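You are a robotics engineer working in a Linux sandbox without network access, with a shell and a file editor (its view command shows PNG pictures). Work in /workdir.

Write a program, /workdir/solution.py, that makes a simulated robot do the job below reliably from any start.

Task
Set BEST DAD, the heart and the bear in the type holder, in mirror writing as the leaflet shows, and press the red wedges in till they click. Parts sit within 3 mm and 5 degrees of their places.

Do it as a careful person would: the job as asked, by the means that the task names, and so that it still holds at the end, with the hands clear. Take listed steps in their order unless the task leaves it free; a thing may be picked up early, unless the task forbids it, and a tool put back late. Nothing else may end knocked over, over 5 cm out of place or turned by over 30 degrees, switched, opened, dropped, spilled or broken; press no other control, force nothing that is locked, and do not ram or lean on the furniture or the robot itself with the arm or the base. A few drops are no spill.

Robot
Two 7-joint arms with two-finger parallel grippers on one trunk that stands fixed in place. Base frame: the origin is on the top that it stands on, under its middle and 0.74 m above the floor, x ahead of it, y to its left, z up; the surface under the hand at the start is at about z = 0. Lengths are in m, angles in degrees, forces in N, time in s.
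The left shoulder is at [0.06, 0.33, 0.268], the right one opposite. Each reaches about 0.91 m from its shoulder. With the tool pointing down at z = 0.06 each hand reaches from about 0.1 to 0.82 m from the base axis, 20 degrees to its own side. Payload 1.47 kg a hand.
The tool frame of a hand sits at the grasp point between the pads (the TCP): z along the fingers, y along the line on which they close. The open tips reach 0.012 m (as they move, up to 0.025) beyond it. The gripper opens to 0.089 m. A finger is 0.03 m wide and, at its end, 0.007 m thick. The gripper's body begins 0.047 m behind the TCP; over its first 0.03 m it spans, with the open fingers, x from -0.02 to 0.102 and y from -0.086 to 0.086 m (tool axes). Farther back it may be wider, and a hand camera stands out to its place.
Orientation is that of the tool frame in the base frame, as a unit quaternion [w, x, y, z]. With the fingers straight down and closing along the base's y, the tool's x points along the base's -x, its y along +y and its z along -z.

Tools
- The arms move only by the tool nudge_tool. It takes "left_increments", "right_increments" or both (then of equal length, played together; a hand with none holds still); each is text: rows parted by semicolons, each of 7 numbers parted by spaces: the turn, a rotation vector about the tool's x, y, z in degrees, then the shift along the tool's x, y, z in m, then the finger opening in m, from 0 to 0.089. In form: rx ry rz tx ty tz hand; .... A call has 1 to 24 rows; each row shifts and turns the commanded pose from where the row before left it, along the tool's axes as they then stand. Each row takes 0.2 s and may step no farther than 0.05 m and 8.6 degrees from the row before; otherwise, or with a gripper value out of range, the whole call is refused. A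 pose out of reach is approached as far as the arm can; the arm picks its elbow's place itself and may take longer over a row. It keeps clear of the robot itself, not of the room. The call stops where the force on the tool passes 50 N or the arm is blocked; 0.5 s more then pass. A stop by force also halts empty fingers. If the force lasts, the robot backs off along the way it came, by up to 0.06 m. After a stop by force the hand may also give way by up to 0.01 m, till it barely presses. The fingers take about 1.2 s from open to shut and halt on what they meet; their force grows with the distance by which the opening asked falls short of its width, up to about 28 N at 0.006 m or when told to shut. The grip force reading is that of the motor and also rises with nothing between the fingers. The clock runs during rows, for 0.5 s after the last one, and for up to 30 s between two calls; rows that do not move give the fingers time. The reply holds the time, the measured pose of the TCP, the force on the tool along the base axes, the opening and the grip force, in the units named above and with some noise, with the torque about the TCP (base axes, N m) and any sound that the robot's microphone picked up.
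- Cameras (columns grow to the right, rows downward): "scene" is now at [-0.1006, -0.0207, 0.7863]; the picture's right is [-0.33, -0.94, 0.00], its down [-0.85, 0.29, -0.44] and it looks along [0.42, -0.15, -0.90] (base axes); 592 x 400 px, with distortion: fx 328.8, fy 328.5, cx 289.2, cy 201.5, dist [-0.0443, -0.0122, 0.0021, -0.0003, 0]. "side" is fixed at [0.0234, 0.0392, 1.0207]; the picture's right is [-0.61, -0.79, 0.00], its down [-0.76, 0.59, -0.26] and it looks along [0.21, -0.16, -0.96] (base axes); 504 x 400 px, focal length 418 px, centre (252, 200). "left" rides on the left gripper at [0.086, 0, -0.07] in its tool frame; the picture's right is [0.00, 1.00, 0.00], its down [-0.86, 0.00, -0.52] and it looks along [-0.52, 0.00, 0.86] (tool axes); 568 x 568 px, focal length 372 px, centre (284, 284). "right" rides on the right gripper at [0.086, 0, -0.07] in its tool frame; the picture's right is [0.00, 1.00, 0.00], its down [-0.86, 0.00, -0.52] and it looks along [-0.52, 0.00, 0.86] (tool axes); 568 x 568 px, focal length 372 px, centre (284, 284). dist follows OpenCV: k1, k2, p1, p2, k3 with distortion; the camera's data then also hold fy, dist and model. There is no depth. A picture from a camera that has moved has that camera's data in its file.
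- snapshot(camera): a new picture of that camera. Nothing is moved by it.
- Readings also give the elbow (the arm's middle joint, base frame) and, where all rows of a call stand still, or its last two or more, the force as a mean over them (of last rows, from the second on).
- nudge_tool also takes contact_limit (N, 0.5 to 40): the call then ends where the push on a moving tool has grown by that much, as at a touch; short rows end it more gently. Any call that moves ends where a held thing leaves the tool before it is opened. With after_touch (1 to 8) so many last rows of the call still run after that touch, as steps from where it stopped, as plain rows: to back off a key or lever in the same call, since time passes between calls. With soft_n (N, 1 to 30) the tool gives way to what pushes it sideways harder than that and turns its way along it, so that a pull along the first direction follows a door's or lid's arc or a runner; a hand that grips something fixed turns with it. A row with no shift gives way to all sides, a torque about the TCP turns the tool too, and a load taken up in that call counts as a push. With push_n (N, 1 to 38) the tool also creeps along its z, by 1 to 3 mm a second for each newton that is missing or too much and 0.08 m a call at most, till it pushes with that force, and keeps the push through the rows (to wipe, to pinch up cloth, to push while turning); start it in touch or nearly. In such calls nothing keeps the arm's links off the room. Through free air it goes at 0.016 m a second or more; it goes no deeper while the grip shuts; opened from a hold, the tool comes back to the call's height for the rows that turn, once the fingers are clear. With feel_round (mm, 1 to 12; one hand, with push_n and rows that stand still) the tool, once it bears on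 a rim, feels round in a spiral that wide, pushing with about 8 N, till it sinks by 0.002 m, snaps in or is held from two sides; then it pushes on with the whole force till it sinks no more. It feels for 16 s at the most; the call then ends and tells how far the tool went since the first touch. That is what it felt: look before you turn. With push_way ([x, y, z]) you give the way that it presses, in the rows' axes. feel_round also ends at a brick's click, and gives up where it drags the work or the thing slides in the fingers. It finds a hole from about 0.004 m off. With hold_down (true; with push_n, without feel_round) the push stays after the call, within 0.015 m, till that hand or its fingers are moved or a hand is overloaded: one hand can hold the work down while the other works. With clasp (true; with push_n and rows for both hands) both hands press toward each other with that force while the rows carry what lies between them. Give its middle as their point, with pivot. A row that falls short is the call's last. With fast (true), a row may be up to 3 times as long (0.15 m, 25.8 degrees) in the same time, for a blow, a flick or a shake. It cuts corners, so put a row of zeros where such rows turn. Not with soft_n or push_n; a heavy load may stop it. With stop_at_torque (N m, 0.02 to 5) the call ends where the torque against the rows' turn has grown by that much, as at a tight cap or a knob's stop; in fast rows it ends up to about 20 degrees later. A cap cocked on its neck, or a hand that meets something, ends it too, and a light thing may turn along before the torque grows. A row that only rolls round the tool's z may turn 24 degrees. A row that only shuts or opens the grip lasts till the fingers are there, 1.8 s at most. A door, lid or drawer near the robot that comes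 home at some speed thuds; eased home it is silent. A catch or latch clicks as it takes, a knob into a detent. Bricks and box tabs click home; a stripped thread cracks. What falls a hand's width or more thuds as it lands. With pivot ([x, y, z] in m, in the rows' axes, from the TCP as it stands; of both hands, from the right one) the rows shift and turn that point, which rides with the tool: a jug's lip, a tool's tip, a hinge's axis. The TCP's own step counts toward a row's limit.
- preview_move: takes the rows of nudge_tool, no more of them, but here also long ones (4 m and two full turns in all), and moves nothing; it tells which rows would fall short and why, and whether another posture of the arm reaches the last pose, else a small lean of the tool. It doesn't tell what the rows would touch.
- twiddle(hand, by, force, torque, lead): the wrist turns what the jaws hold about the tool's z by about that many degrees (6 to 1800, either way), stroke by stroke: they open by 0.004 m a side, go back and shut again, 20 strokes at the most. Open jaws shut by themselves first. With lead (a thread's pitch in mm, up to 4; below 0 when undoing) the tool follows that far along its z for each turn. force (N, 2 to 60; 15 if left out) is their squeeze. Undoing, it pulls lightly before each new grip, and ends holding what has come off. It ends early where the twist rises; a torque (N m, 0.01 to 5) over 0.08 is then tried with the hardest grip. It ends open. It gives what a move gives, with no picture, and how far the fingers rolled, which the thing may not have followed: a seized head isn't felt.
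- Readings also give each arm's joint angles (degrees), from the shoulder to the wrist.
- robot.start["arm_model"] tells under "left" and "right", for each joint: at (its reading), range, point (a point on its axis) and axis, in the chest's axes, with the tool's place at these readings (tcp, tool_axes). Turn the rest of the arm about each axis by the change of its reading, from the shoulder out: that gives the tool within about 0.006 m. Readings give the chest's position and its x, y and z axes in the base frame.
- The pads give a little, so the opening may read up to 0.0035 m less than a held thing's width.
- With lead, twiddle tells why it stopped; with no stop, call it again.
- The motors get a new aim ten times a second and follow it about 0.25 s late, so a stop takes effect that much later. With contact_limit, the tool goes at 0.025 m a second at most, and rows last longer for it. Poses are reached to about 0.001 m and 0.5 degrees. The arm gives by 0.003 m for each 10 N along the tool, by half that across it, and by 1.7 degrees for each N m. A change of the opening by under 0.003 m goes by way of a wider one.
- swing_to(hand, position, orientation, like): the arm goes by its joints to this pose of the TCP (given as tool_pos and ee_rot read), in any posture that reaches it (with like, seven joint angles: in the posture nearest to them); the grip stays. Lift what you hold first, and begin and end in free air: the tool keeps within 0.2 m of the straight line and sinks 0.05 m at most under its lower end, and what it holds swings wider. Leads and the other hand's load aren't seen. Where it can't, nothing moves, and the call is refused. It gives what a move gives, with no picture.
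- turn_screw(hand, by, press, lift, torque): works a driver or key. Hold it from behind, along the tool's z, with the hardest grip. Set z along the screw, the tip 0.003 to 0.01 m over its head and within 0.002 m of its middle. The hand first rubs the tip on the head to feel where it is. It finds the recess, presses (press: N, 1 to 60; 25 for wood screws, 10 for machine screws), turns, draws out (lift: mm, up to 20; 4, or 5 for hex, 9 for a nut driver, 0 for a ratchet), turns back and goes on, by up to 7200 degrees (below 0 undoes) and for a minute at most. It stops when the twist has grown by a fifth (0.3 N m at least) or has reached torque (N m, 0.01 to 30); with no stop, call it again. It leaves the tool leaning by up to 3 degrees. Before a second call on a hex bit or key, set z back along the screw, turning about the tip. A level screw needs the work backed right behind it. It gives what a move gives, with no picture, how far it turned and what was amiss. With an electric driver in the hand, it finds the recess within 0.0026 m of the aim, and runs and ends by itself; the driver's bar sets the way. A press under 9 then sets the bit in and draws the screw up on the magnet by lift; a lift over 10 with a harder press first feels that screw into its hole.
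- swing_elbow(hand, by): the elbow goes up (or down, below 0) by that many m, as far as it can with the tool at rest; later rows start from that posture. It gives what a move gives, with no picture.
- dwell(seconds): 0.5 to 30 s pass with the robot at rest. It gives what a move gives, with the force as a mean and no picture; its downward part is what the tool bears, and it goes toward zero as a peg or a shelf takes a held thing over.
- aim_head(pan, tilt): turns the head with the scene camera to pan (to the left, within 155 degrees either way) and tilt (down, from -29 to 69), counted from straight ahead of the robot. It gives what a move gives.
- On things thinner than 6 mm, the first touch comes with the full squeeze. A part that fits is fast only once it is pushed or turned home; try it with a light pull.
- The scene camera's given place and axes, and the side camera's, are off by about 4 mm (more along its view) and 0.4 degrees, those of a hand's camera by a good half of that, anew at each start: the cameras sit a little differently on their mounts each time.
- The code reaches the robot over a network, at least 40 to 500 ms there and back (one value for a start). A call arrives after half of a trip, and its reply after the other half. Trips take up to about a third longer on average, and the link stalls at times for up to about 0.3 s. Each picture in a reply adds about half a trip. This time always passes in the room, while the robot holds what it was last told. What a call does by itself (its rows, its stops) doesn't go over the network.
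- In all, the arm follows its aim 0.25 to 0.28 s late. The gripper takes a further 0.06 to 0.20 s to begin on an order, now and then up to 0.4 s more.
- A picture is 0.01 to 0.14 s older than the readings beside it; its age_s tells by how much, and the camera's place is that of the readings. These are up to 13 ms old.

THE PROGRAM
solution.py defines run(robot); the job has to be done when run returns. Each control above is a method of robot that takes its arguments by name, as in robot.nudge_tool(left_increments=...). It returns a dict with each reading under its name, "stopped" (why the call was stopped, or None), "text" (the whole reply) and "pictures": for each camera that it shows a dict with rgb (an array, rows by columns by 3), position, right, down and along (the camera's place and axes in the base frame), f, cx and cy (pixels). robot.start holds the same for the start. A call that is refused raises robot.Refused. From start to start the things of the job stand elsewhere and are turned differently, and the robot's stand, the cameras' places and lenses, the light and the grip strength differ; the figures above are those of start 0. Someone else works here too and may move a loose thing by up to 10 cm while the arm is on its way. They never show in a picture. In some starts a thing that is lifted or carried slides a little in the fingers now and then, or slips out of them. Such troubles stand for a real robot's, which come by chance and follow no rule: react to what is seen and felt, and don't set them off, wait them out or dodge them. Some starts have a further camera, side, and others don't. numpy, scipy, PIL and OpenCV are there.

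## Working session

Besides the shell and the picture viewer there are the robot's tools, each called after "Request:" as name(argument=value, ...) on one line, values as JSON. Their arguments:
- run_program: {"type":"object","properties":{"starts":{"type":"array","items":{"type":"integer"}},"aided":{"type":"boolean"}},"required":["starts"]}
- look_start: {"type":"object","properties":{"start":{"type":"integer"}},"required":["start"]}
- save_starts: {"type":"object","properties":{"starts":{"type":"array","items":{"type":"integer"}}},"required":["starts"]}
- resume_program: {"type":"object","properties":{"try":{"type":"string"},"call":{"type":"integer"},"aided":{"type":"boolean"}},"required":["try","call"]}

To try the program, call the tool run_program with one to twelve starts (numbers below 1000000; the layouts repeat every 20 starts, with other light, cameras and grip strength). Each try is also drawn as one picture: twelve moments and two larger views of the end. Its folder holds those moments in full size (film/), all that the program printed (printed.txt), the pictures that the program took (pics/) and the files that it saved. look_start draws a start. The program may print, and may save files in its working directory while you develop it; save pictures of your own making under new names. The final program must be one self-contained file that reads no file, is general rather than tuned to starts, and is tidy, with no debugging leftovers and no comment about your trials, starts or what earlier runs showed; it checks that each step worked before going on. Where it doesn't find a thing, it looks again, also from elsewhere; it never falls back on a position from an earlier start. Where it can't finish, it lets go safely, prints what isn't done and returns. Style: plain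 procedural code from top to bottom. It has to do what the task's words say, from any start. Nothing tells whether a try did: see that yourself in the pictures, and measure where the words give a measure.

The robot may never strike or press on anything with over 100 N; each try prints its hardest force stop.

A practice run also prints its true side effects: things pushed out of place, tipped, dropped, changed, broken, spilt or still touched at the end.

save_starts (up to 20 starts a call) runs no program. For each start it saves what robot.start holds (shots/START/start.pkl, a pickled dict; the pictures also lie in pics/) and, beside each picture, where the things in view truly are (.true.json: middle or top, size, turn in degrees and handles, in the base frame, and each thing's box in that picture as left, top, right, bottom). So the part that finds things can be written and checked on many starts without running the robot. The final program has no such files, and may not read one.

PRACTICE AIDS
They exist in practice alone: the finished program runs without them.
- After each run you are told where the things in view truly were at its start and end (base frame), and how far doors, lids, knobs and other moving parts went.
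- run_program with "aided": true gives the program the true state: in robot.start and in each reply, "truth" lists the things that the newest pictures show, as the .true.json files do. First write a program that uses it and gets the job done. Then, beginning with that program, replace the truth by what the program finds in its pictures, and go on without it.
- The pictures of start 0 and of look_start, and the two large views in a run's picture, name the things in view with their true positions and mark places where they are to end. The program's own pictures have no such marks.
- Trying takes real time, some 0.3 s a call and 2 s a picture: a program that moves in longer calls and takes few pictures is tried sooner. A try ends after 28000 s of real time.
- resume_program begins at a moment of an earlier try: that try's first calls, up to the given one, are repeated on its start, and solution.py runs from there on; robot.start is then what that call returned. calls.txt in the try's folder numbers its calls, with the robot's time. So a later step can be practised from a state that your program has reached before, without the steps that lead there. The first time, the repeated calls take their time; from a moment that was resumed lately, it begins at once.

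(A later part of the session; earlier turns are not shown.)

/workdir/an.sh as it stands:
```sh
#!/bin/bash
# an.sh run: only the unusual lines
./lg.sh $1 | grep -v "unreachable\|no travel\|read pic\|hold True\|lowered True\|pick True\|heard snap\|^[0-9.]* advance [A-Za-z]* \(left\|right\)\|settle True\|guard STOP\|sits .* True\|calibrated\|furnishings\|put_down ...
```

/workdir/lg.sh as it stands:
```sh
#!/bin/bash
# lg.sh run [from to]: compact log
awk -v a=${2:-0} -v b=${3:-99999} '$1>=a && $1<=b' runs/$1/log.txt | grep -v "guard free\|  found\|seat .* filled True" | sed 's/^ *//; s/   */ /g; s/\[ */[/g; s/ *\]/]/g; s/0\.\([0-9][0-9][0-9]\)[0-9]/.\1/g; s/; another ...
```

Request:
run_program(starts=[117,137,98,99,100,101,103,106,108,109,112,114])

```text
start 117: the program ran to its end; ended at 1299 s after 664 calls; force stops 0; side effects: none; picture: runs/031_start117/film.png
truly, at the start (base frame, m): wood type letter middle [0.189, -0.092, 0.02], turned 26.0 degrees; wood type letter middle [0.166, 0.14, 0.02], turned 134.0 degrees; wood type letter middle [0.346, 0.102, 0.02], turned 64.0 degrees; wood type letter middle [0.41, 0.323, 0.011], turned 166.0 degrees; wood type letter middle [0.36, -0.001, 0.02], turned 66.0 degrees; wood type letter middle [0.165, 0.33, 0.011], turned -17.0 degrees; wood type letter middle [0.093, -0.084, 0.011], turned -128.0 degrees; heart block middle [0.281, 0.204, 0.02], turned -89.0 degrees; bear block middle [0.158, 0.044, 0.019], turned 99.0 degrees; locking wedge middle [0.12, 0.104, 0.01], turned 169.0 degrees; locking wedge middle [0.366, 0.04, 0.019], turned 30.0 degrees; locking wedge middle [0.406, 0.079, 0.011], turned 79.0 degrees; type leaflet middle [0.538, 0.106, 0.133], turned -91.0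 degrees; type holder middle [0.27, 0.05, 0.017], turned -90.0 degrees; setting board middle [0.27, 0.05, 0.008], turned -90.0 degrees
truly, at the end (base frame, m): wood type letter middle [0.291, -0.026, 0.025], turned -90.0 degrees; wood type letter middle [0.291, -0.009, 0.025], turned -90.0 degrees; wood type letter middle [0.291, 0.006, 0.025], turned -91.0 degrees; wood type letter middle [0.291, 0.022, 0.025], turned -91.0 degrees; wood type letter middle [0.248, 0.014, 0.025], turned -90.0 degrees; wood type letter middle [0.248, -0.006, 0.025], turned -90.0 degrees; wood type letter middle [0.249, -0.026, 0.025], turned -90.0 degrees; heart block middle [0.248, 0.034, 0.025], turned -90.0 degrees; bear block middle [0.27, 0.095, 0.025], turned -90.0 degrees; locking wedge middle [0.249, 0.054, 0.024], turned 90.0 degrees; locking wedge middle [0.291, 0.041, 0.024], turned 90.0 degrees; locking wedge middle [0.27, 0.125, 0.024], turned 90.0 degrees; blue t-shirt middle [0.367, -0.479, 0.032], its own corners (two of the hem, then the upper outer ends) [[0.446, -0.474, 0.001], [0.374, -0.483, 0.001], [0.318, -0.381, 0.001], [0.422, -0.556, 0.001]], the middle of its top edge [0.283, -0.457, 0.005], 21% lying open; guest towel middle [0.397, 0.599, 0.023], its own corners [[0.522, 0.628, 0.001], [0.409, 0.641, 0.004], [0.251, 0.656, 0.003], [0.384, 0.557, 0.017]], 18% lying open
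All parts are set and the three wedges have clicked.

start 137: the program ran to its end; ended at 1721 s after 1073 calls; force stops 0; side effects: none; picture: runs/031_start137/film.png
truly, at the start (base frame, m): wood type letter middle [0.189, -0.092, 0.02], turned 26.0 degrees; wood type letter middle [0.166, 0.14, 0.02], turned 134.0 degrees; wood type letter middle [0.346, 0.102, 0.02], turned 64.0 degrees; wood type letter middle [0.41, 0.323, 0.011], turned 166.0 degrees; wood type letter middle [0.36, -0.001, 0.02], turned 66.0 degrees; wood type letter middle [0.165, 0.33, 0.011], turned -17.0 degrees; wood type letter middle [0.093, -0.084, 0.011], turned -128.0 degrees; heart block middle [0.281, 0.204, 0.02], turned -89.0 degrees; bear block middle [0.158, 0.044, 0.019], turned 99.0 degrees; locking wedge middle [0.12, 0.104, 0.01], turned 169.0 degrees; locking wedge middle [0.366, 0.04, 0.019], turned 30.0 degrees; locking wedge middle [0.406, 0.079, 0.011], turned 79.0 degrees; type leaflet middle [0.538, 0.106, 0.133], turned -91.0 degrees; type holder middle [0.27, 0.05, 0.017], turned -90.0 degrees; setting board middle [0.27, 0.05, 0.008], turned -90.0 degrees; guest towel middle [0.397, 0.599, 0.023], its own corners [[0.522, 0.628, 0.001], [0.409, 0.641, 0.004], [0.251, 0.656, 0.003], [0.384, 0.557, 0.017]], 18% lying open
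truly, at the end (base frame, m): wood type letter middle [0.291, -0.026, 0.025], turned -90.0 degrees; wood type letter middle [0.291, -0.009, 0.025], turned -90.0 degrees; wood type letter middle [0.291, 0.006, 0.025], turned -90.0 degrees; wood type letter middle [0.291, 0.023, 0.025], turned -90.0 degrees; wood type letter middle [0.249, -0.026, 0.025], turned -90.0 degrees; wood type letter middle [0.249, -0.006, 0.025], turned -90.0 degrees; wood type letter middle [0.249, 0.014, 0.025], turned -90.0 degrees; heart block middle [0.249, 0.034, 0.025], turned -90.0 degrees; bear block middle [0.27, 0.095, 0.025], turned -90.0 degrees; locking wedge middle [0.249, 0.054, 0.024], turned 90.0 degrees; locking wedge middle [0.291, 0.041, 0.024], turned 90.0 degrees; locking wedge middle [0.27, 0.125, 0.024], turned -90.0 degrees; blue t-shirt middle [0.367, -0.479, 0.032], its own corners (two of the hem, then the upper outer ends) [[0.446, -0.474, 0.001], [0.374, -0.483, 0.001], [0.318, -0.381, 0.001], [0.422, -0.556, 0.001]], the middle of its top edge [0.283, -0.457, 0.005], 21% lying open; guest towel middle [0.397, 0.599, 0.023], its own corners [[0.522, 0.628, 0.001], [0.409, 0.641, 0.004], [0.251, 0.656, 0.003], [0.384, 0.557, 0.017]], 18% lying open; light switch rocker middle [0.683, 0.5, 0.453], turned to 7.0 degrees (shut -7.0, open 7.0)
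truly, parts that move: light switch rocker turns from -7 (shut) to 7 (open) degrees: 7 at the start, 7 to 7 on the way, 7 at the end
All parts are set and the three wedges have clicked.

start 98: the program ran to its end; ended at 1585 s after 937 calls; force stops 0; side effects: none; picture: runs/031_start98/film.png
truly, at the start (base frame, m): wood type letter middle [0.199, -0.032, 0.009], turned -81.0 degrees; wood type letter middle [0.25, 0.034, 0.02], turned 103.0 degrees; wood type letter middle [0.33, 0.02, 0.02], turned -112.0 degrees; wood type letter middle [0.142, 0.124, 0.011], turned -94.0 degrees; wood type letter middle [0.351, 0.221, 0.011], turned 145.0 degrees; wood type letter middle [0.445, 0.234, 0.011], turned -141.0 degrees; wood type letter middle [0.155, -0.039, 0.011], turned 74.0 degrees; heart block middle [0.321, -0.322, 0.02], turned -163.0 degrees; bear block middle [0.4, -0.344, 0.02], turned 158.0 degrees; locking wedge middle [0.193, -0.14, 0.01], turned 46.0 degrees; locking wedge middle [0.15, -0.24, 0.01], turned 69.0 degrees; locking wedge middle [0.404, -0.128, 0.019], turned 175.0 degrees; type leaflet middle [0.577, -0.036, 0.133], turned -92.0 degrees; type holder middle [0.32, -0.1, 0.017], turned -90.0 degrees; setting board middle [0.32, -0.1, 0.008], turned -90.0 degrees
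truly, at the end (base frame, m): wood type letter middle [0.341, -0.176, 0.025], turned -90.0 degrees; wood type letter middle [0.34, -0.159, 0.025], turned -90.0 degrees; wood type letter middle [0.34, -0.143, 0.025], turned -90.0 degrees; wood type letter middle [0.341, -0.127, 0.025], turned -90.0 degrees; wood type letter middle [0.299, -0.135, 0.025], turned -90.0 degrees; wood type letter middle [0.299, -0.155, 0.025], turned -90.0 degrees; wood type letter middle [0.298, -0.175, 0.025], turned -90.0 degrees; heart block middle [0.299, -0.116, 0.025], turned -90.0 degrees; bear block middle [0.32, -0.055, 0.025], turned -90.0 degrees; locking wedge middle [0.32, -0.025, 0.024], turned -90.0 degrees; locking wedge middle [0.299, -0.095, 0.024], turned -91.0 degrees; locking wedge middle [0.341, -0.108, 0.024], turned 90.0 degrees; blue t-shirt middle [0.417, -0.629, 0.032], its own corners (two of the hem, then the upper outer ends) [[0.496, -0.624, 0.001], [0.424, -0.633, 0.001], [0.368, -0.531, 0.001], [0.472, -0.706, 0.001]], the middle of its top edge [0.333, -0.607, 0.005], 21% lying open; guest towel middle [0.447, 0.449, 0.023], its own corners [[0.572, 0.478, 0.001], [0.459, 0.491, 0.004], [0.301, 0.506, 0.003], [0.434, 0.407, 0.017]], 18% lying open
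All parts are set and the three wedges have clicked.

start 99: the program ran to its end; ended at 1154 s after 676 calls; force stops 0; side effects: none; picture: runs/031_start99/film.png
truly, at the start (base frame, m): wood type letter middle [0.156, 0.086, 0.011], turned -108.0 degrees; wood type letter middle [0.424, 0.249, 0.02], turned 86.0 degrees; wood type letter middle [0.301, -0.094, 0.02], turned 144.0 degrees; wood type letter middle [0.335, 0.288, 0.02], turned 144.0 degrees; wood type letter middle [0.39, 0.139, 0.02], turned -162.0 degrees; wood type letter middle [0.178, 0.216, 0.011], turned -51.0 degrees; wood type letter middle [0.456, 0.058, 0.011], turned -61.0 degrees; heart block middle [0.232, 0.089, 0.02], turned 118.0 degrees; bear block middle [0.41, -0.209, 0.011], turned -5.0 degrees; locking wedge middle [0.277, 0.394, 0.01], turned -61.0 degrees; locking wedge middle [0.219, -0.005, 0.019], turned 118.0 degrees; locking wedge middle [0.39, 0.064, 0.019], turned 120.0 degrees; type leaflet middle [0.577, 0.021, 0.133], turned -85.0 degrees; guest towel middle [0.447, 0.649, 0.023], its own corners [[0.572, 0.678, 0.001], [0.459, 0.69, 0.004], [0.301, 0.706, 0.003], [0.434, 0.606, 0.017]], 18% lying open; type holder middle [0.32, 0.1, 0.017], turned -90.0 degrees; setting board middle [0.32, 0.1, 0.008], turned -90.0 degrees
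truly, at the end (base frame, m): wood type letter middle [0.34, 0.024, 0.025], turned -90.0 degrees; wood type letter middle [0.34, 0.041, 0.025], turned -90.0 degrees; wood type letter middle [0.34, 0.056, 0.025], turned -90.0 degrees; wood type letter middle [0.341, 0.072, 0.025], turned -90.0 degrees; wood type letter middle [0.299, 0.024, 0.025], turned -90.0 degrees; wood type letter middle [0.299, 0.044, 0.025], turned -90.0 degrees; wood type letter middle [0.299, 0.064, 0.025], turned -90.0 degrees; heart block middle [0.299, 0.084, 0.025], turned -90.0 degrees; bear block middle [0.32, 0.145, 0.025], turned -90.0 degrees; locking wedge middle [0.299, 0.104, 0.024], turned 90.0 degrees; locking wedge middle [0.341, 0.091, 0.024], turned 90.0 degrees; locking wedge middle [0.32, 0.175, 0.024], turned -90.0 degrees; blue t-shirt middle [0.417, -0.429, 0.032], its own corners (two of the hem, then the upper outer ends) [[0.496, -0.425, 0.001], [0.424, -0.433, 0.001], [0.368, -0.331, 0.001], [0.472, -0.506, 0.001]], the middle of its top edge [0.333, -0.407, 0.005], 21% lying open; guest towel middle [0.447, 0.649, 0.023], its own corners [[0.572, 0.678, 0.001], [0.459, 0.69, 0.004], [0.301, 0.706, 0.003], [0.434, 0.606, 0.017]], 18% lying open
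All parts are set and the three wedges have clicked.

start 100: the program ran to its end; ended at 1573 s after 757 calls; force stops 0; side effects: none; picture: runs/031_start100/film.png
truly, at the start (base frame, m): wood type letter middle [0.141, -0.23, 0.011], turned -78.0 degrees; wood type letter middle [0.454, 0.156, 0.011], turned 106.0 degrees; wood type letter middle [0.216, -0.026, 0.02], turned -123.0 degrees; wood type letter middle [0.293, 0.18, 0.011], turned 40.0 degrees; wood type letter middle [0.338, 0.206, 0.011], turned -138.0 degrees; wood type letter middle [0.213, 0.18, 0.011], turned -81.0 degrees; wood type letter middle [0.408, -0.065, 0.02], turned -11.0 degrees; heart block middle [0.158, -0.164, 0.011], turned -90.0 degrees; bear block middle [0.303, -0.434, 0.011], turned -158.0 degrees; locking wedge middle [0.157, -0.072, 0.01], turned 144.0 degrees; locking wedge middle [0.39, -0.341, 0.019], turned -136.0 degrees; locking wedge middle [0.222, -0.071, 0.019], turned 101.0 degrees; type leaflet middle [0.595, -0.167, 0.133], turned -92.0 degrees; type holder middle [0.32, -0.1, 0.017], turned -90.0 degrees; setting board middle [0.32, -0.1, 0.008], turned -90.0 degrees
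truly, at the end (base frame, m): wood type letter middle [0.341, -0.176, 0.025], turned -90.0 degrees; wood type letter middle [0.341, -0.159, 0.025], turned -90.0 degrees; wood type letter middle [0.341, -0.144, 0.025], turned -90.0 degrees; wood type letter middle [0.341, -0.128, 0.025], turned -90.0 degrees; wood type letter middle [0.299, -0.176, 0.025], turned -90.0 degrees; wood type letter middle [0.299, -0.156, 0.025], turned -90.0 degrees; wood type letter middle [0.299, -0.136, 0.025], turned -90.0 degrees; heart block middle [0.298, -0.116, 0.025], turned -90.0 degrees; bear block middle [0.32, -0.055, 0.025], turned -90.0 degrees; locking wedge middle [0.341, -0.109, 0.024], turned 90.0 degrees; locking wedge middle [0.299, -0.096, 0.024], turned -90.0 degrees; locking wedge middle [0.32, -0.026, 0.024], turned 90.0 degrees; blue t-shirt middle [0.417, -0.629, 0.032], its own corners (two of the hem, then the upper outer ends) [[0.496, -0.624, 0.001], [0.424, -0.633, 0.001], [0.368, -0.531, 0.001], [0.472, -0.706, 0.001]], the middle of its top edge [0.333, -0.607, 0.005], 21% lying open; guest towel middle [0.447, 0.449, 0.023], its own corners [[0.572, 0.478, 0.001], [0.459, 0.491, 0.004], [0.301, 0.506, 0.003], [0.434, 0.407, 0.017]], 18% lying open
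All parts are set and the three wedges have clicked.

start 101: the program ran to its end; ended at 1650 s after 964 calls; force stops 0; side effects: none; picture: runs/031_start101/film.png
truly, at the start (base frame, m): wood type letter middle [0.102, -0.163, 0.011], turned 109.0 degrees; wood type letter middle [0.216, 0.073, 0.02], turned -165.0 degrees; wood type letter middle [0.289, -0.191, 0.02], turned -158.0 degrees; wood type letter middle [0.127, 0.235, 0.011], turned 62.0 degrees; wood type letter middle [0.279, 0.205, 0.02], turned -63.0 degrees; wood type letter middle [0.2, 0.283, 0.011], turned -19.0 degrees; wood type letter middle [0.216, -0.175, 0.02], turned 14.0 degrees; heart block middle [0.219, 0.173, 0.02], turned -180.0 degrees; bear block middle [0.393, -0.286, 0.011], turned 4.0 degrees; locking wedge middle [0.157, -0.067, 0.01], turned -112.0 degrees; locking wedge middle [0.355, 0.137, 0.019], turned 78.0 degrees; locking wedge middle [0.392, -0.052, 0.019], turned -6.0 degrees; type leaflet middle [0.556, 0.069, 0.133], turned -86.0 degrees; type holder middle [0.32, 0.0, 0.017], turned -90.0 degrees; setting board middle [0.32, 0.0, 0.008], turned -90.0 degrees; blue t-shirt middle [0.417, -0.529, 0.032], its own corners (two of the hem, then the upper outer ends) [[0.496, -0.524, 0.001], [0.424, -0.533, 0.001], [0.368, -0.431, 0.001], [0.472, -0.606, 0.001]], the middle of its top edge [0.333, -0.507, 0.005], 21% lying open
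truly, at the end (base frame, m): wood type letter middle [0.341, -0.076, 0.025], turned -90.0 degrees; wood type letter middle [0.341, -0.059, 0.025], turned -90.0 degrees; wood type letter middle [0.341, -0.044, 0.025], turned -90.0 degrees; wood type letter middle [0.341, -0.027, 0.025], turned -90.0 degrees; wood type letter middle [0.299, -0.035, 0.025], turned -90.0 degrees; wood type letter middle [0.299, -0.056, 0.025], turned -90.0 degrees; wood type letter middle [0.299, -0.076, 0.025], turned -90.0 degrees; heart block middle [0.299, -0.016, 0.025], turned -90.0 degrees; bear block middle [0.32, 0.045, 0.025], turned -90.0 degrees; locking wedge middle [0.299, 0.004, 0.024], turned 90.0 degrees; locking wedge middle [0.32, 0.075, 0.024], turned -90.0 degrees; locking wedge middle [0.341, -0.009, 0.024], turned 90.0 degrees; blue t-shirt middle [0.417, -0.529, 0.032], its own corners (two of the hem, then the upper outer ends) [[0.496, -0.524, 0.001], [0.424, -0.533, 0.001], [0.368, -0.431, 0.001], [0.472, -0.606, 0.001]], the middle of its top edge [0.333, -0.507, 0.005], 21% lying open; guest towel middle [0.447, 0.549, 0.023], its own corners [[0.572, 0.578, 0.001], [0.459, 0.591, 0.004], [0.301, 0.606, 0.003], [0.434, 0.507, 0.017]], 18% lying open
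All parts are set and the three wedges have clicked.

start 103: the program ran to its end; ended at 1475 s after 853 calls; force stops 0; side effects: none; picture: runs/031_start103/film.png
truly, at the start (base frame, m): wood type letter middle [0.393, 0.036, 0.02], turned 150.0 degrees; wood type letter middle [0.447, 0.168, 0.008], turned 166.0 degrees; wood type letter middle [0.319, -0.202, 0.011], turned 18.0 degrees; wood type letter middle [0.186, 0.137, 0.011], turned 89.0 degrees; wood type letter middle [0.176, 0.099, 0.011], turned -159.0 degrees; wood type letter middle [0.315, 0.383, 0.011], turned 14.0 degrees; wood type letter middle [0.226, -0.22, 0.011], turned 144.0 degrees; heart block middle [0.159, 0.207, 0.011], turned -134.0 degrees; bear block middle [0.117, -0.058, 0.011], turned 65.0 degrees; locking wedge middle [0.17, 0.008, 0.01], turned -166.0 degrees; locking wedge middle [0.131, -0.127, 0.01], turned -123.0 degrees; locking wedge middle [0.232, 0.101, 0.019], turned -82.0 degrees; type holder middle [0.32, 0.1, 0.017], turned -90.0 degrees; type leaflet middle [0.581, 0.155, 0.133], turned -90.0 degrees; setting board middle [0.32, 0.1, 0.008], turned -90.0 degrees; blue t-shirt middle [0.417, -0.429, 0.032], its own corners (two of the hem, then the upper outer ends) [[0.496, -0.424, 0.001], [0.424, -0.433, 0.001], [0.368, -0.331, 0.001], [0.472, -0.506, 0.001]], the middle of its top edge [0.333, -0.407, 0.005], 21% lying open
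truly, at the end (base frame, m): wood type letter middle [0.341, 0.024, 0.025], turned -90.0 degrees; wood type letter middle [0.341, 0.041, 0.025], turned -90.0 degrees; wood type letter middle [0.341, 0.056, 0.025], turned -90.0 degrees; wood type letter middle [0.341, 0.072, 0.025], turned -90.0 degrees; wood type letter middle [0.299, 0.024, 0.025], turned -90.0 degrees; wood type letter middle [0.299, 0.044, 0.025], turned -90.0 degrees; wood type letter middle [0.299, 0.064, 0.025], turned -90.0 degrees; heart block middle [0.299, 0.084, 0.025], turned -90.0 degrees; bear block middle [0.32, 0.145, 0.025], turned -90.0 degrees; locking wedge middle [0.32, 0.174, 0.024], turned 90.0 degrees; locking wedge middle [0.299, 0.104, 0.024], turned 90.0 degrees; locking wedge middle [0.341, 0.091, 0.024], turned 90.0 degrees; blue t-shirt middle [0.417, -0.429, 0.032], its own corners (two of the hem, then the upper outer ends) [[0.496, -0.424, 0.001], [0.424, -0.433, 0.001], [0.368, -0.331, 0.001], [0.472, -0.506, 0.001]], the middle of its top edge [0.333, -0.407, 0.005], 21% lying open; guest towel middle [0.447, 0.649, 0.023], its own corners [[0.572, 0.678, 0.001], [0.459, 0.691, 0.004], [0.301, 0.706, 0.003], [0.434, 0.607, 0.017]], 18% lying open
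All parts are set and the three wedges have clicked.

start 106: the program ran to its end; ended at 976 s after 640 calls; force stops 0; side effects: none; picture: runs/031_start106/film.png
truly, at the start (base frame, m): wood type letter middle [0.122, -0.149, 0.011], turned 27.0 degrees; wood type letter middle [0.415, 0.32, 0.011], turned -143.0 degrees; wood type letter middle [0.319, -0.289, 0.011], turned -62.0 degrees; wood type letter middle [0.196, -0.136, 0.009], turned -129.0 degrees; wood type letter middle [0.285, 0.239, 0.02], turned 135.0 degrees; wood type letter middle [0.225, 0.173, 0.02], turned 48.0 degrees; wood type letter middle [0.219, 0.057, 0.02], turned -36.0 degrees; heart block middle [0.22, -0.161, 0.02], turned -123.0 degrees; bear block middle [0.434, -0.302, 0.011], turned -150.0 degrees; locking wedge middle [0.2, 0.303, 0.01], turned 142.0 degrees; locking wedge middle [0.415, -0.026, 0.019], turned -16.0 degrees; locking wedge middle [0.41, 0.273, 0.009], turned 15.0 degrees; type leaflet middle [0.559, -0.012, 0.133], turned -93.0 degrees; type holder middle [0.32, 0.0, 0.017], turned -90.0 degrees; setting board middle [0.32, 0.0, 0.008], turned -90.0 degrees; light switch rocker middle [0.734, 0.45, 0.453], turned to 7.0 degrees (shut -7.0, open 7.0)
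truly, at the end (base frame, m): wood type letter middle [0.341, -0.076, 0.025], turned -90.0 degrees; wood type letter middle [0.341, -0.059, 0.025], turned -90.0 degrees; wood type letter middle [0.341, -0.044, 0.025], turned -90.0 degrees; wood type letter middle [0.341, -0.028, 0.025], turned -90.0 degrees; wood type letter middle [0.299, -0.036, 0.025], turned -90.0 degrees; wood type letter middle [0.299, -0.056, 0.025], turned -90.0 degrees; wood type letter middle [0.299, -0.076, 0.025], turned -90.0 degrees; heart block middle [0.299, -0.016, 0.025], turned -90.0 degrees; bear block middle [0.32, 0.045, 0.025], turned -90.0 degrees; locking wedge middle [0.299, 0.004, 0.024], turned 89.0 degrees; locking wedge middle [0.341, -0.009, 0.024], turned 90.0 degrees; locking wedge middle [0.32, 0.075, 0.024], turned -90.0 degrees; blue t-shirt middle [0.417, -0.529, 0.032], its own corners (two of the hem, then the upper outer ends) [[0.496, -0.525, 0.001], [0.424, -0.533, 0.001], [0.368, -0.431, 0.001], [0.472, -0.606, 0.001]], the middle of its top edge [0.333, -0.507, 0.005], 21% lying open; guest towel middle [0.447, 0.549, 0.023], its own corners [[0.572, 0.578, 0.001], [0.459, 0.59, 0.004], [0.301, 0.606, 0.003], [0.434, 0.506, 0.017]], 18% lying open
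truly, parts that move: light switch rocker turns from -7 (shut) to 7 (open) degrees: 7 at the start, 7 to 7 on the way, 7 at the end
All parts are set and the three wedges have clicked.

start 108: the program ran to its end; ended at 1340 s after 851 calls; force stops 0; side effects: none; picture: runs/031_start108/film.png
truly, at the start (base frame, m): wood type letter middle [0.4, 0.244, 0.011], turned 96.0 degrees; wood type letter middle [0.328, 0.271, 0.02], turned -159.0 degrees; wood type letter middle [0.399, 0.163, 0.008], turned -174.0 degrees; wood type letter middle [0.32, -0.091, 0.02], turned -171.0 degrees; wood type letter middle [0.232, 0.323, 0.02], turned -124.0 degrees; wood type letter middle [0.119, 0.179, 0.011], turned 124.0 degrees; wood type letter middle [0.364, 0.011, 0.02], turned 88.0 degrees; heart block middle [0.11, 0.027, 0.011], turned -25.0 degrees; bear block middle [0.172, 0.079, 0.02], turned -134.0 degrees; locking wedge middle [0.222, 0.272, 0.019], turned -92.0 degrees; locking wedge middle [0.177, 0.201, 0.019], turned -59.0 degrees; locking wedge middle [0.19, 0.153, 0.019], turned 41.0 degrees; type leaflet middle [0.525, 0.027, 0.133], turned -89.0 degrees; guest towel middle [0.397, 0.649, 0.023], its own corners [[0.522, 0.678, 0.001], [0.409, 0.69, 0.004], [0.251, 0.706, 0.003], [0.384, 0.606, 0.017]], 18% lying open; type holder middle [0.27, 0.1, 0.017], turned -90.0 degrees; setting board middle [0.27, 0.1, 0.008], turned -90.0 degrees
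truly, at the end (base frame, m): wood type letter middle [0.291, 0.023, 0.025], turned -90.0 degrees; wood type letter middle [0.291, 0.04, 0.025], turned -90.0 degrees; wood type letter middle [0.291, 0.056, 0.025], turned -90.0 degrees; wood type letter middle [0.291, 0.072, 0.025], turned -90.0 degrees; wood type letter middle [0.249, 0.024, 0.025], turned -90.0 degrees; wood type letter middle [0.249, 0.044, 0.025], turned -90.0 degrees; wood type letter middle [0.249, 0.064, 0.025], turned -91.0 degrees; heart block middle [0.249, 0.084, 0.025], turned -91.0 degrees; bear block middle [0.27, 0.144, 0.025], turned -90.0 degrees; locking wedge middle [0.249, 0.104, 0.024], turned -91.0 degrees; locking wedge middle [0.27, 0.174, 0.024], turned -90.0 degrees; locking wedge middle [0.291, 0.091, 0.024], turned -90.0 degrees; blue t-shirt middle [0.367, -0.429, 0.032], its own corners (two of the hem, then the upper outer ends) [[0.446, -0.425, 0.001], [0.374, -0.433, 0.001], [0.318, -0.331, 0.001], [0.422, -0.506, 0.001]], the middle of its top edge [0.283, -0.407, 0.005], 21% lying open; guest towel middle [0.397, 0.649, 0.023], its own corners [[0.522, 0.678, 0.001], [0.409, 0.69, 0.004], [0.251, 0.706, 0.003], [0.384, 0.606, 0.017]], 18% lying open
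All parts are set and the three wedges have clicked.

start 109: the program ran to its end; ended at 1032 s after 607 calls; force stops 0; side effects: none; picture: runs/031_start109/film.png
truly, at the start (base frame, m): wood type letter middle [0.367, 0.083, 0.02], turned 124.0 degrees; wood type letter middle [0.089, 0.026, 0.011], turned -2.0 degrees; wood type letter middle [0.399, 0.231, 0.011], turned -2.0 degrees; wood type letter middle [0.302, 0.265, 0.02], turned 99.0 degrees; wood type letter middle [0.33, 0.399, 0.011], turned -97.0 degrees; wood type letter middle [0.252, 0.386, 0.011], turned 66.0 degrees; wood type letter middle [0.294, -0.064, 0.02], turned 122.0 degrees; heart block middle [0.172, 0.127, 0.02], turned -176.0 degrees; bear block middle [0.118, -0.026, 0.011], turned 100.0 degrees; locking wedge middle [0.188, 0.177, 0.019], turned -140.0 degrees; locking wedge middle [0.261, -0.215, 0.01], turned -48.0 degrees; locking wedge middle [0.186, 0.019, 0.019], turned 156.0 degrees; type leaflet middle [0.548, 0.145, 0.133], turned -87.0 degrees; guest towel middle [0.397, 0.649, 0.023], its own corners [[0.522, 0.678, 0.001], [0.409, 0.69, 0.004], [0.251, 0.706, 0.003], [0.384, 0.606, 0.017]], 18% lying open; type holder middle [0.27, 0.1, 0.017], turned -90.0 degrees; setting board middle [0.27, 0.1, 0.008], turned -90.0 degrees
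truly, at the end (base frame, m): wood type letter middle [0.29, 0.023, 0.025], turned -90.0 degrees; wood type letter middle [0.29, 0.04, 0.025], turned -90.0 degrees; wood type letter middle [0.291, 0.056, 0.025], turned -90.0 degrees; wood type letter middle [0.291, 0.072, 0.025], turned -90.0 degrees; wood type letter middle [0.248, 0.024, 0.025], turned -90.0 degrees; wood type letter middle [0.248, 0.044, 0.025], turned -90.0 degrees; wood type letter middle [0.249, 0.064, 0.025], turned -90.0 degrees; heart block middle [0.248, 0.084, 0.025], turned -90.0 degrees; bear block middle [0.27, 0.144, 0.025], turned -90.0 degrees; locking wedge middle [0.291, 0.091, 0.024], turned -91.0 degrees; locking wedge middle [0.27, 0.174, 0.024], turned 91.0 degrees; locking wedge middle [0.249, 0.104, 0.024], turned -90.0 degrees; blue t-shirt middle [0.367, -0.429, 0.032], its own corners (two of the hem, then the upper outer ends) [[0.446, -0.425, 0.001], [0.374, -0.433, 0.001], [0.318, -0.331, 0.001], [0.422, -0.506, 0.001]], the middle of its top edge [0.283, -0.407, 0.005], 21% lying open; guest towel middle [0.397, 0.649, 0.023], its own corners [[0.522, 0.678, 0.001], [0.409, 0.69, 0.004], [0.251, 0.706, 0.003], [0.384, 0.606, 0.017]], 18% lying open
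All parts are set and the three wedges have clicked.

start 112: the program ran to its end; ended at 1090 s after 571 calls; force stops 0; side effects: none; picture: runs/031_start112/film.png
truly, at the start (base frame, m): wood type letter middle [0.058, -0.057, 0.011], turned -47.0 degrees; wood type letter middle [0.14, 0.11, 0.02], turned -148.0 degrees; wood type letter middle [0.289, -0.269, 0.02], turned 31.0 degrees; wood type letter middle [0.294, -0.139, 0.02], turned 174.0 degrees; wood type letter middle [0.081, -0.156, 0.011], turned -108.0 degrees; wood type letter middle [0.128, -0.076, 0.02], turned 78.0 degrees; wood type letter middle [0.419, -0.328, 0.011], turned 123.0 degrees; heart block middle [0.317, -0.211, 0.02], turned -119.0 degrees; bear block middle [0.308, -0.028, 0.02], turned -112.0 degrees; locking wedge middle [0.06, 0.099, 0.01], turned 23.0 degrees; locking wedge middle [0.19, -0.284, 0.019], turned 9.0 degrees; locking wedge middle [0.195, 0.174, 0.019], turned -25.0 degrees; type leaflet middle [0.472, -0.05, 0.133], turned -91.0 degrees; type holder middle [0.22, -0.05, 0.017], turned -90.0 degrees; setting board middle [0.22, -0.05, 0.008], turned -90.0 degrees; blue t-shirt middle [0.317, -0.579, 0.032], its own corners (two of the hem, then the upper outer ends) [[0.396, -0.575, 0.001], [0.324, -0.583, 0.001], [0.268, -0.481, 0.001], [0.372, -0.656, 0.001]], the middle of its top edge [0.233, -0.557, 0.005], 21% lying open
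truly, at the end (base frame, m): wood type letter middle [0.241, -0.126, 0.025], turned -90.0 degrees; wood type letter middle [0.241, -0.109, 0.025], turned -90.0 degrees; wood type letter middle [0.241, -0.094, 0.025], turned -90.0 degrees; wood type letter middle [0.241, -0.078, 0.025], turned -90.0 degrees; wood type letter middle [0.199, -0.086, 0.025], turned -90.0 degrees; wood type letter middle [0.199, -0.106, 0.025], turned -90.0 degrees; wood type letter middle [0.199, -0.126, 0.025], turned -90.0 degrees; heart block middle [0.199, -0.066, 0.025], turned -90.0 degrees; bear block middle [0.22, -0.005, 0.025], turned -90.0 degrees; locking wedge middle [0.199, -0.046, 0.024], turned 90.0 degrees; locking wedge middle [0.22, 0.025, 0.024], turned 91.0 degrees; locking wedge middle [0.241, -0.059, 0.024], turned 90.0 degrees; blue t-shirt middle [0.317, -0.579, 0.032], its own corners (two of the hem, then the upper outer ends) [[0.396, -0.575, 0.001], [0.324, -0.583, 0.001], [0.268, -0.481, 0.001], [0.372, -0.656, 0.001]], the middle of its top edge [0.233, -0.557, 0.005], 21% lying open; guest towel middle [0.347, 0.499, 0.023], its own corners [[0.472, 0.528, 0.001], [0.359, 0.54, 0.004], [0.201, 0.556, 0.003], [0.334, 0.456, 0.017]], 18% lying open; light switch rocker middle [0.634, 0.4, 0.453], turned to 7.0 degrees (shut -7.0, open 7.0)
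truly, parts that move: light switch rocker turns from -7 (shut) to 7 (open) degrees: 7 at the start, 7 to 7 on the way, 7 at the end
All parts are set and the three wedges have clicked.

start 114: the program ran to its end; ended at 1798 s after 951 calls; force stops 0; side effects: none; picture: runs/031_start114/film.png
truly, at the start (base frame, m): wood type letter middle [0.326, -0.181, 0.02], turned -104.0 degrees; wood type letter middle [0.383, 0.291, 0.011], turned 137.0 degrees; wood type letter middle [0.159, -0.016, 0.011], turned -73.0 degrees; wood type letter middle [0.147, 0.193, 0.011], turned 174.0 degrees; wood type letter middle [0.435, 0.291, 0.011], turned 134.0 degrees; wood type letter middle [0.251, 0.012, 0.02], turned -165.0 degrees; wood type letter middle [0.437, -0.305, 0.011], turned -176.0 degrees; heart block middle [0.158, 0.026, 0.011], turned 15.0 degrees; bear block middle [0.414, 0.011, 0.02], turned 116.0 degrees; locking wedge middle [0.186, 0.271, 0.01], turned -180.0 degrees; locking wedge middle [0.41, -0.22, 0.019], turned -156.0 degrees; locking wedge middle [0.306, 0.226, 0.019], turned 52.0 degrees; type leaflet middle [0.596, -0.017, 0.133], turned -93.0 degrees; type holder middle [0.32, 0.0, 0.017], turned -90.0 degrees; setting board middle [0.32, 0.0, 0.008], turned -90.0 degrees; blue t-shirt middle [0.417, -0.529, 0.032], its own corners (two of the hem, then the upper outer ends) [[0.496, -0.524, 0.001], [0.424, -0.533, 0.001], [0.368, -0.431, 0.001], [0.472, -0.606, 0.001]], the middle of its top edge [0.333, -0.507, 0.005], 21% lying open
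truly, at the end (base frame, m): wood type letter middle [0.341, -0.076, 0.025], turned -90.0 degrees; wood type letter middle [0.341, -0.059, 0.025], turned -90.0 degrees; wood type letter middle [0.341, -0.044, 0.025], turned -90.0 degrees; wood type letter middle [0.341, -0.028, 0.025], turned -90.0 degrees; wood type letter middle [0.299, -0.036, 0.025], turned -90.0 degrees; wood type letter middle [0.299, -0.056, 0.025], turned -90.0 degrees; wood type letter middle [0.299, -0.076, 0.025], turned -90.0 degrees; heart block middle [0.299, -0.016, 0.025], turned -90.0 degrees; bear block middle [0.321, 0.045, 0.025], turned -90.0 degrees; locking wedge middle [0.299, 0.004, 0.024], turned 90.0 degrees; locking wedge middle [0.32, 0.075, 0.024], turned 90.0 degrees; locking wedge middle [0.341, -0.009, 0.024], turned -90.0 degrees; blue t-shirt middle [0.417, -0.529, 0.032], its own corners (two of the hem, then the upper outer ends) [[0.496, -0.524, 0.001], [0.424, -0.533, 0.001], [0.368, -0.431, 0.001], [0.472, -0.606, 0.001]], the middle of its top edge [0.333, -0.507, 0.005], 21% lying open; guest towel middle [0.447, 0.549, 0.023], its own corners [[0.572, 0.578, 0.001], [0.459, 0.591, 0.004], [0.301, 0.606, 0.003], [0.434, 0.507, 0.017]], 18% lying open
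All parts are set and the three wedges have clicked.
```

```bash
cd /workdir && cp -r src bak/src_031 && for s in 117 137 98 99 100 101 103 106 108 109 112 114; do echo "=== $s"; ./an.sh 031_start$s | grep -v "  found\|# look_again\|# empty_hand\|advance -> False\|filled False\|! nudge_tool .* the held thing\| end calls\|BESTDADhb\.\.\.\|askew pic" | sed 's/; the commanded pose is now the measured one//' | cut -c1-150 | head -30; done
```

```text
=== 117
584.9 advance -> None
599.0 ! nudge_tool left heard None | stopped | w .088 F [0.4, 0.1, 0.0] time: 599.0 / left_tool_pos: [.186, .300, .083] / left_ee_rot: [-0.105, 0.847,
=== 137
164.1 hold False pic 16 [2.6 0.1 4.7][-0.2 3.1 -0.3] free [2.6 0.1 4.7][-0.2 3.1 -0.3] holder [0. 0.] -89.76 sh [0.54 0.49 0.57]
164.1 lowered False height 38.2
194.9 review 4 ............ [0.27 .050]
538.0 review 4 BEST........ [.269 .050]
645.4 advance -> None
686.4 !! stopped in row 10 (left hand): the held thing left the tool
686.4 put_down (.330 -.130 .041 | 164 -30 -0) None
710.3 review 4 BESTD....... [.269 .050]
799.7 !! stopped in row 23 (right hand): the held thing left the tool
799.7 put_down (.319 -.145 .037 | -70 60 0) None
821.8 review 4 BESTD....... [.269 .050]
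853.8 clear_away right A -y0 (.260 .100 .024) yaw -123.4 sc 132 sh 0.69 lead 16
933.9 clear -> False
954.3 review 4 BESTD....... [.269 .050]
1175.9 review 4 BESTDA...... [.269 .050]
=== 98
432.2 sits T False pic 30 [-1.7 -0.2 0.][0. 0. 0.6] 0.81
463.7 !! stopped in row 20 (left hand): the held thing left the tool
463.7 lowered False height 32.4
489.3 sits T False pic 36 [-1.7 -0.2 0.2][0. -0. 0.5] 0.64
489.3 review 4 BES......... [.319 -0.1]
530.4 clear_away right D +x40 (.333 -.053 .027) yaw -172.8 sc 276 sh 0.63 lead 125
588.8 !! stopped in row 4 (right hand): the held thing left the tool
592.3 pick False (.333 -.053 .051 | 135 0 -0) open 0.042 LOOSE w .044 in hand [-0. 0. 23.9]
592.3 clear -> False
617.9 sits T False pic 48 [-1.7 -0. 0.2][0. -0. 0.5] 0.72
617.9 review 4 BES......... [.319 -.099]
652.3 clear_away left D +x33 (.328 -.052 .027) yaw -135.9 sc 292 sh 0.71 lead 292
741.6 clear -> False
757.0 sits T False pic 60 [-1.7 -0.2 0.2][0. -0. 0.6] 0.65
757.0 review 4 BES......... [.319 -.099]
798.1 clear_away right T +z0 (.340 -.124 .024) yaw -89.3 sc 112 sh 0.61 lead 37
868.4 clear -> False
895.2 sits T False pic 72 [1.1 -0.1 0.][-0. -0. 0.3] 0.26
895.2 review 4 BES......... [.319 -.100]
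=== 99
348.5 review 4 BE.......... [.319 .100]
=== 100
812.2 !! stopped in row 11 (right hand): the held thing left the tool
812.2 lowered False height 35.6
841.8 sits heart False pic 45 [-0.3 -0.2 0.1][0. -0.1 -0.2] 0.29
841.8 review 4 BESTDAD..... [.319 -.100]
894.2 clear_away left A -x27 (.298 -.083 .049) yaw 139.5 sc 50 sh 0.38 lead 0
1037.3 pick False (.304 -.083 .076 | 90 0 -0) open 0.049 LOOSE w .049 in hand [14. -0.3 29.]
1037.3 clear -> False
1056.8 review 4 BESTDADh.... [.319 -.100]
1109.9 clear_away right bear +z0 (.321 -.083 .035) yaw -86.0 sc 131 sh 0.54 lead 19
1175.4 clear -> False
1200.9 review 4 BESTDADh.... [.319 -.100]
=== 101
235.5 !! stopped in row 8 (left hand): the held thing left the tool
235.5 lowered False height 17.3
261.9 review 4 ............ [.320 0.]
304.0 clear_away right B +z0 (.341 -.076 .024) yaw -90.0 sc 144 sh 0.58 lead 35
357.7 clear -> False
377.7 review 4 ............ [3.199e-01 -2.000e-04]
492.1 review 4 ............ [.319 0.]
800.3 !! stopped in row 10 (left hand): the held thing left the tool
800.3 lowered False height 33.4
829.0 review 4 BES......... [.319 -0.]
1288.2 !! stopped in row 11 (right hand): the held thing left the tool
1288.2 lowered False height 33.0
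1318.3 review 4 BESTDADh.... [3.2e-01 -3.0e-04]
=== 103
268.9 review 4 B........... [.319 .100]
882.4 hold False pic 57 [-1.2 -0.3 1.][0.3 -5.3 -0.] free [-1.2 -0.3 1.][0.3 -5.3 -0.] holder [0. 0.] -90.15 sh [0.83 0.71 0.73]
882.4 lowered False height 35.2
911.0 review 4 BESTDA...... [0.32 .100]
=== 106
=== 108
204.2 put_down (.378 .385 .038 | -24 0 -0) None
205.4 put_down (.378 .385 .038 | -24 -0 0) None
444.4 !! stopped in row 10 (left hand): the held thing left the tool
444.4 put_down (.378 .385 .031 | 39 0 -0) None
472.0 review 4 BE.......... [.270 .099]
964.8 hold False pic 60 [-0.6 -0.1 -0.6][0. 4.2 -0.2] free [-0.6 -0.1 -0.6][0. 4.2 -0.2] holder [0. 0.] -90.49 sh [0.61 0.5 0.61]
964.8 lowered False height 32.7
1002.5 review 4 BESTDAD..... [.270 .099]
=== 109
=== 112
559.0 # unwind
=== 114
281.8 review 4 B........... [.319 0.]
713.1 !! stopped in row 1 (left hand): the held thing left the tool
713.1 lowered False height 32.3
746.0 review 4 BESTDA...... [3.199e-01 -1.000e-04]
922.9 !! stopped in row 21 (left hand): the held thing left the tool
922.9 put_down (.389 .198 .037 | 76 60 -0) None
951.1 review 4 BESTDA...... [3.199e-01 -2.000e-04]
1482.5 !! stopped in row 13 (right hand): the held thing left the tool
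1482.5 lowered False height 34.4
1516.6 review 4 BESTDADhbww. [3.2e-01 -3.0e-04]
```

```bash
cd /workdir && ./lg.sh 031_start117 555 640 | grep -v "  found" | cut -c1-330; echo ==108; ./lg.sh 031_start108 180 235 | grep -v "  found" | cut -c1-220; echo ==98; ./lg.sh 031_start98 385 465 | grep -v "  found" | cut -c1-220; echo ==112;  ./lg.sh 031_start112 540 575 | grep -v "  found" | cut -c1-220
```

```text
560.6 guard STOP off [-0.6 -0.1 3.6] F [0.5, 0.2, 1.3] w .021 
560.6 lowered True height 0.6
571.0 advance A right A +z0 (.165 .330 .011) yaw -17.1 sc 183 sh 0.66 lead 98
584.9 advance -> None
584.9 advance A left A +z0 (.165 .330 .011) yaw -17.1 sc 183 sh 0.66 lead 98
593.5 unreachable left (.182 .301 .083 | 120 -25 -0) row 1: meets the robot's body; short by 0.004 m and 1.0 degrees; no clear posture reaches the last pose from here; it d of 2
593.5 unreachable left (.182 .301 .083 | 120 -25 -0) row 2: meets the robot's body; short by 0.004 m and 0.0 degrees; no clear posture reaches the last pose from here; it d of 3
599.0 ! nudge_tool left heard None | stopped | w .088 F [0.4, 0.1, 0.0] time: 599.0 / left_tool_pos: [.186, .300, .083] / left_ee_rot: [-0.105, 0.847, -0.489, -0.182] / left_force: [0.4, 0.1
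599.0 no travel left (.186 .300 .083 | 120 -24 -0) (.182 .301 .083 | 120 -25 -0)
602.3 read pic 32 1 A +z0 (.165 .330 .011) yaw -16.9 sc 79 sh 0.64 lead 20
621.0 pick True (.183 .325 .032 | 163 -30 -0) open 0.034 w 0.022 in hand [-5.7 0. 28.4]
635.5 guard STOP off [0.3 0.7 6.2] F [0.2, -0.9, 0.0] w 0.022 
639.0 put_down (.329 -.131 .041 | 163 -30 -0) A +z0 (.311 -.125 .020) yaw -16.9 sc 0 sh 0.00 lead 0
639.0 advance A left A +z0 (.311 -.125 .020) yaw -16.9 sc 0 sh 0.00 lead 0
==108
195.8 settle True [1.2 0.3] -> 0.7 calls 3
204.2 pick True (.399 .244 .038 | 6 -0 0) open 0.030 w .018 in hand [0. -0. 27.3]
204.2 no travel left (.399 .244 .085 | 6 -0 0) (.378 .385 .038 | -24 0 -0)
204.2 put_down (.378 .385 .038 | -24 0 -0) None
204.2 # empty_hand
205.4 no travel left (.399 .244 .085 | 6 -0 0) (.378 .385 .038 | -24 -0 0)
205.4 put_down (.378 .385 .038 | -24 -0 0) None
215.2 guard STOP off [-0.1 -0.8 6.2] F [0.0, -0.8, -0.8] w .018 
218.1 put_down (.378 .385 .038 | 36 -0 -0) B +y0 (.378 .384 .011) yaw 126.3 sc 0 sh 0.00 lead 0
218.1 advance B left B +y0 (.378 .384 .011) yaw 126.3 sc 0 sh 0.00 lead 0
227.9 read pic 18 1 B +y0 (.378 .384 .011) yaw 125.1 sc 61 sh 0.59 lead 16
231.9 read pic 19 2 B +y0 (.378 .384 .011) yaw 125.9 sc 108 sh 0.57 lead 22
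==98
393.2 read pic 28 1 T +z0 (.142 .124 .010) yaw -93.6 sc 67 sh 0.64 lead 16
406.0 pick True (.142 .125 .042 | 86 -28 -0) open 0.034 w 0.022 in hand [16.1 0. 27.3]
409.4 hold True pic 29 [1.3 -0.4 -0.][-0. 0. -0.] free [0.8 -0.4 -0.2][-0.1 3.4 0.1] holder [-0.7 0.] -90.19 sh [0.6 0.63 0.75]
420.3 settle True [0.8 0.1] -> 0.7 calls 3
423.3 guard STOP off [-0.1 0.2 4.6] F [-0.9, 0.3, 0.2] w 0.022 
423.3 lowered True height 1.6
432.2 sits T False pic 30 [-1.7 -0.2 0.][0. 0. 0.6] 0.81
436.8 sits T True pic 31 [-1.5 -0.2 0.][-0. 0. 0.1] 0.68
436.8 advance D left D +z0 (.351 .221 .011) yaw 145.6 sc 146 sh 0.59 lead 56
447.1 read pic 32 1 D +z0 (.350 .221 .010) yaw 145.2 sc 73 sh 0.62 lead 31
459.0 pick True (.350 .221 .038 | 145 0 0) open 0.034 w .021 in hand [0. 0. 27.6]
463.7 !! stopped in row 20 (left hand): the held thing left the tool; the commanded pose is now the measured one
463.7 ! nudge_tool left heard None | stopped stopped in row 20 (left hand): the held thing left the tool; the commanded pose is now the measured one | w .012 F [-0.4, -0.7, -0.2] 
463.7 no travel left (.299 -.142 .084 | -100 0 0) (.299 -.172 .052 | -90 0 -0)
463.7 lowered False height 32.4
463.7 # empty_hand
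==112
542.8 guard STOP off [0.1 0.8 3.6] F [0.3, -0.6, 0.6] w .022 
542.8 lowered True height 0.6
559.0 advance A left A +z0 (.127 -.076 .019) yaw 78.2 sc 183 sh 0.64 lead 77
559.0 no travel right (.198 -.104 .101 | 90 15 -0) (.290 -.560 .290 | 5 0 -0)
559.0 # unwind
```

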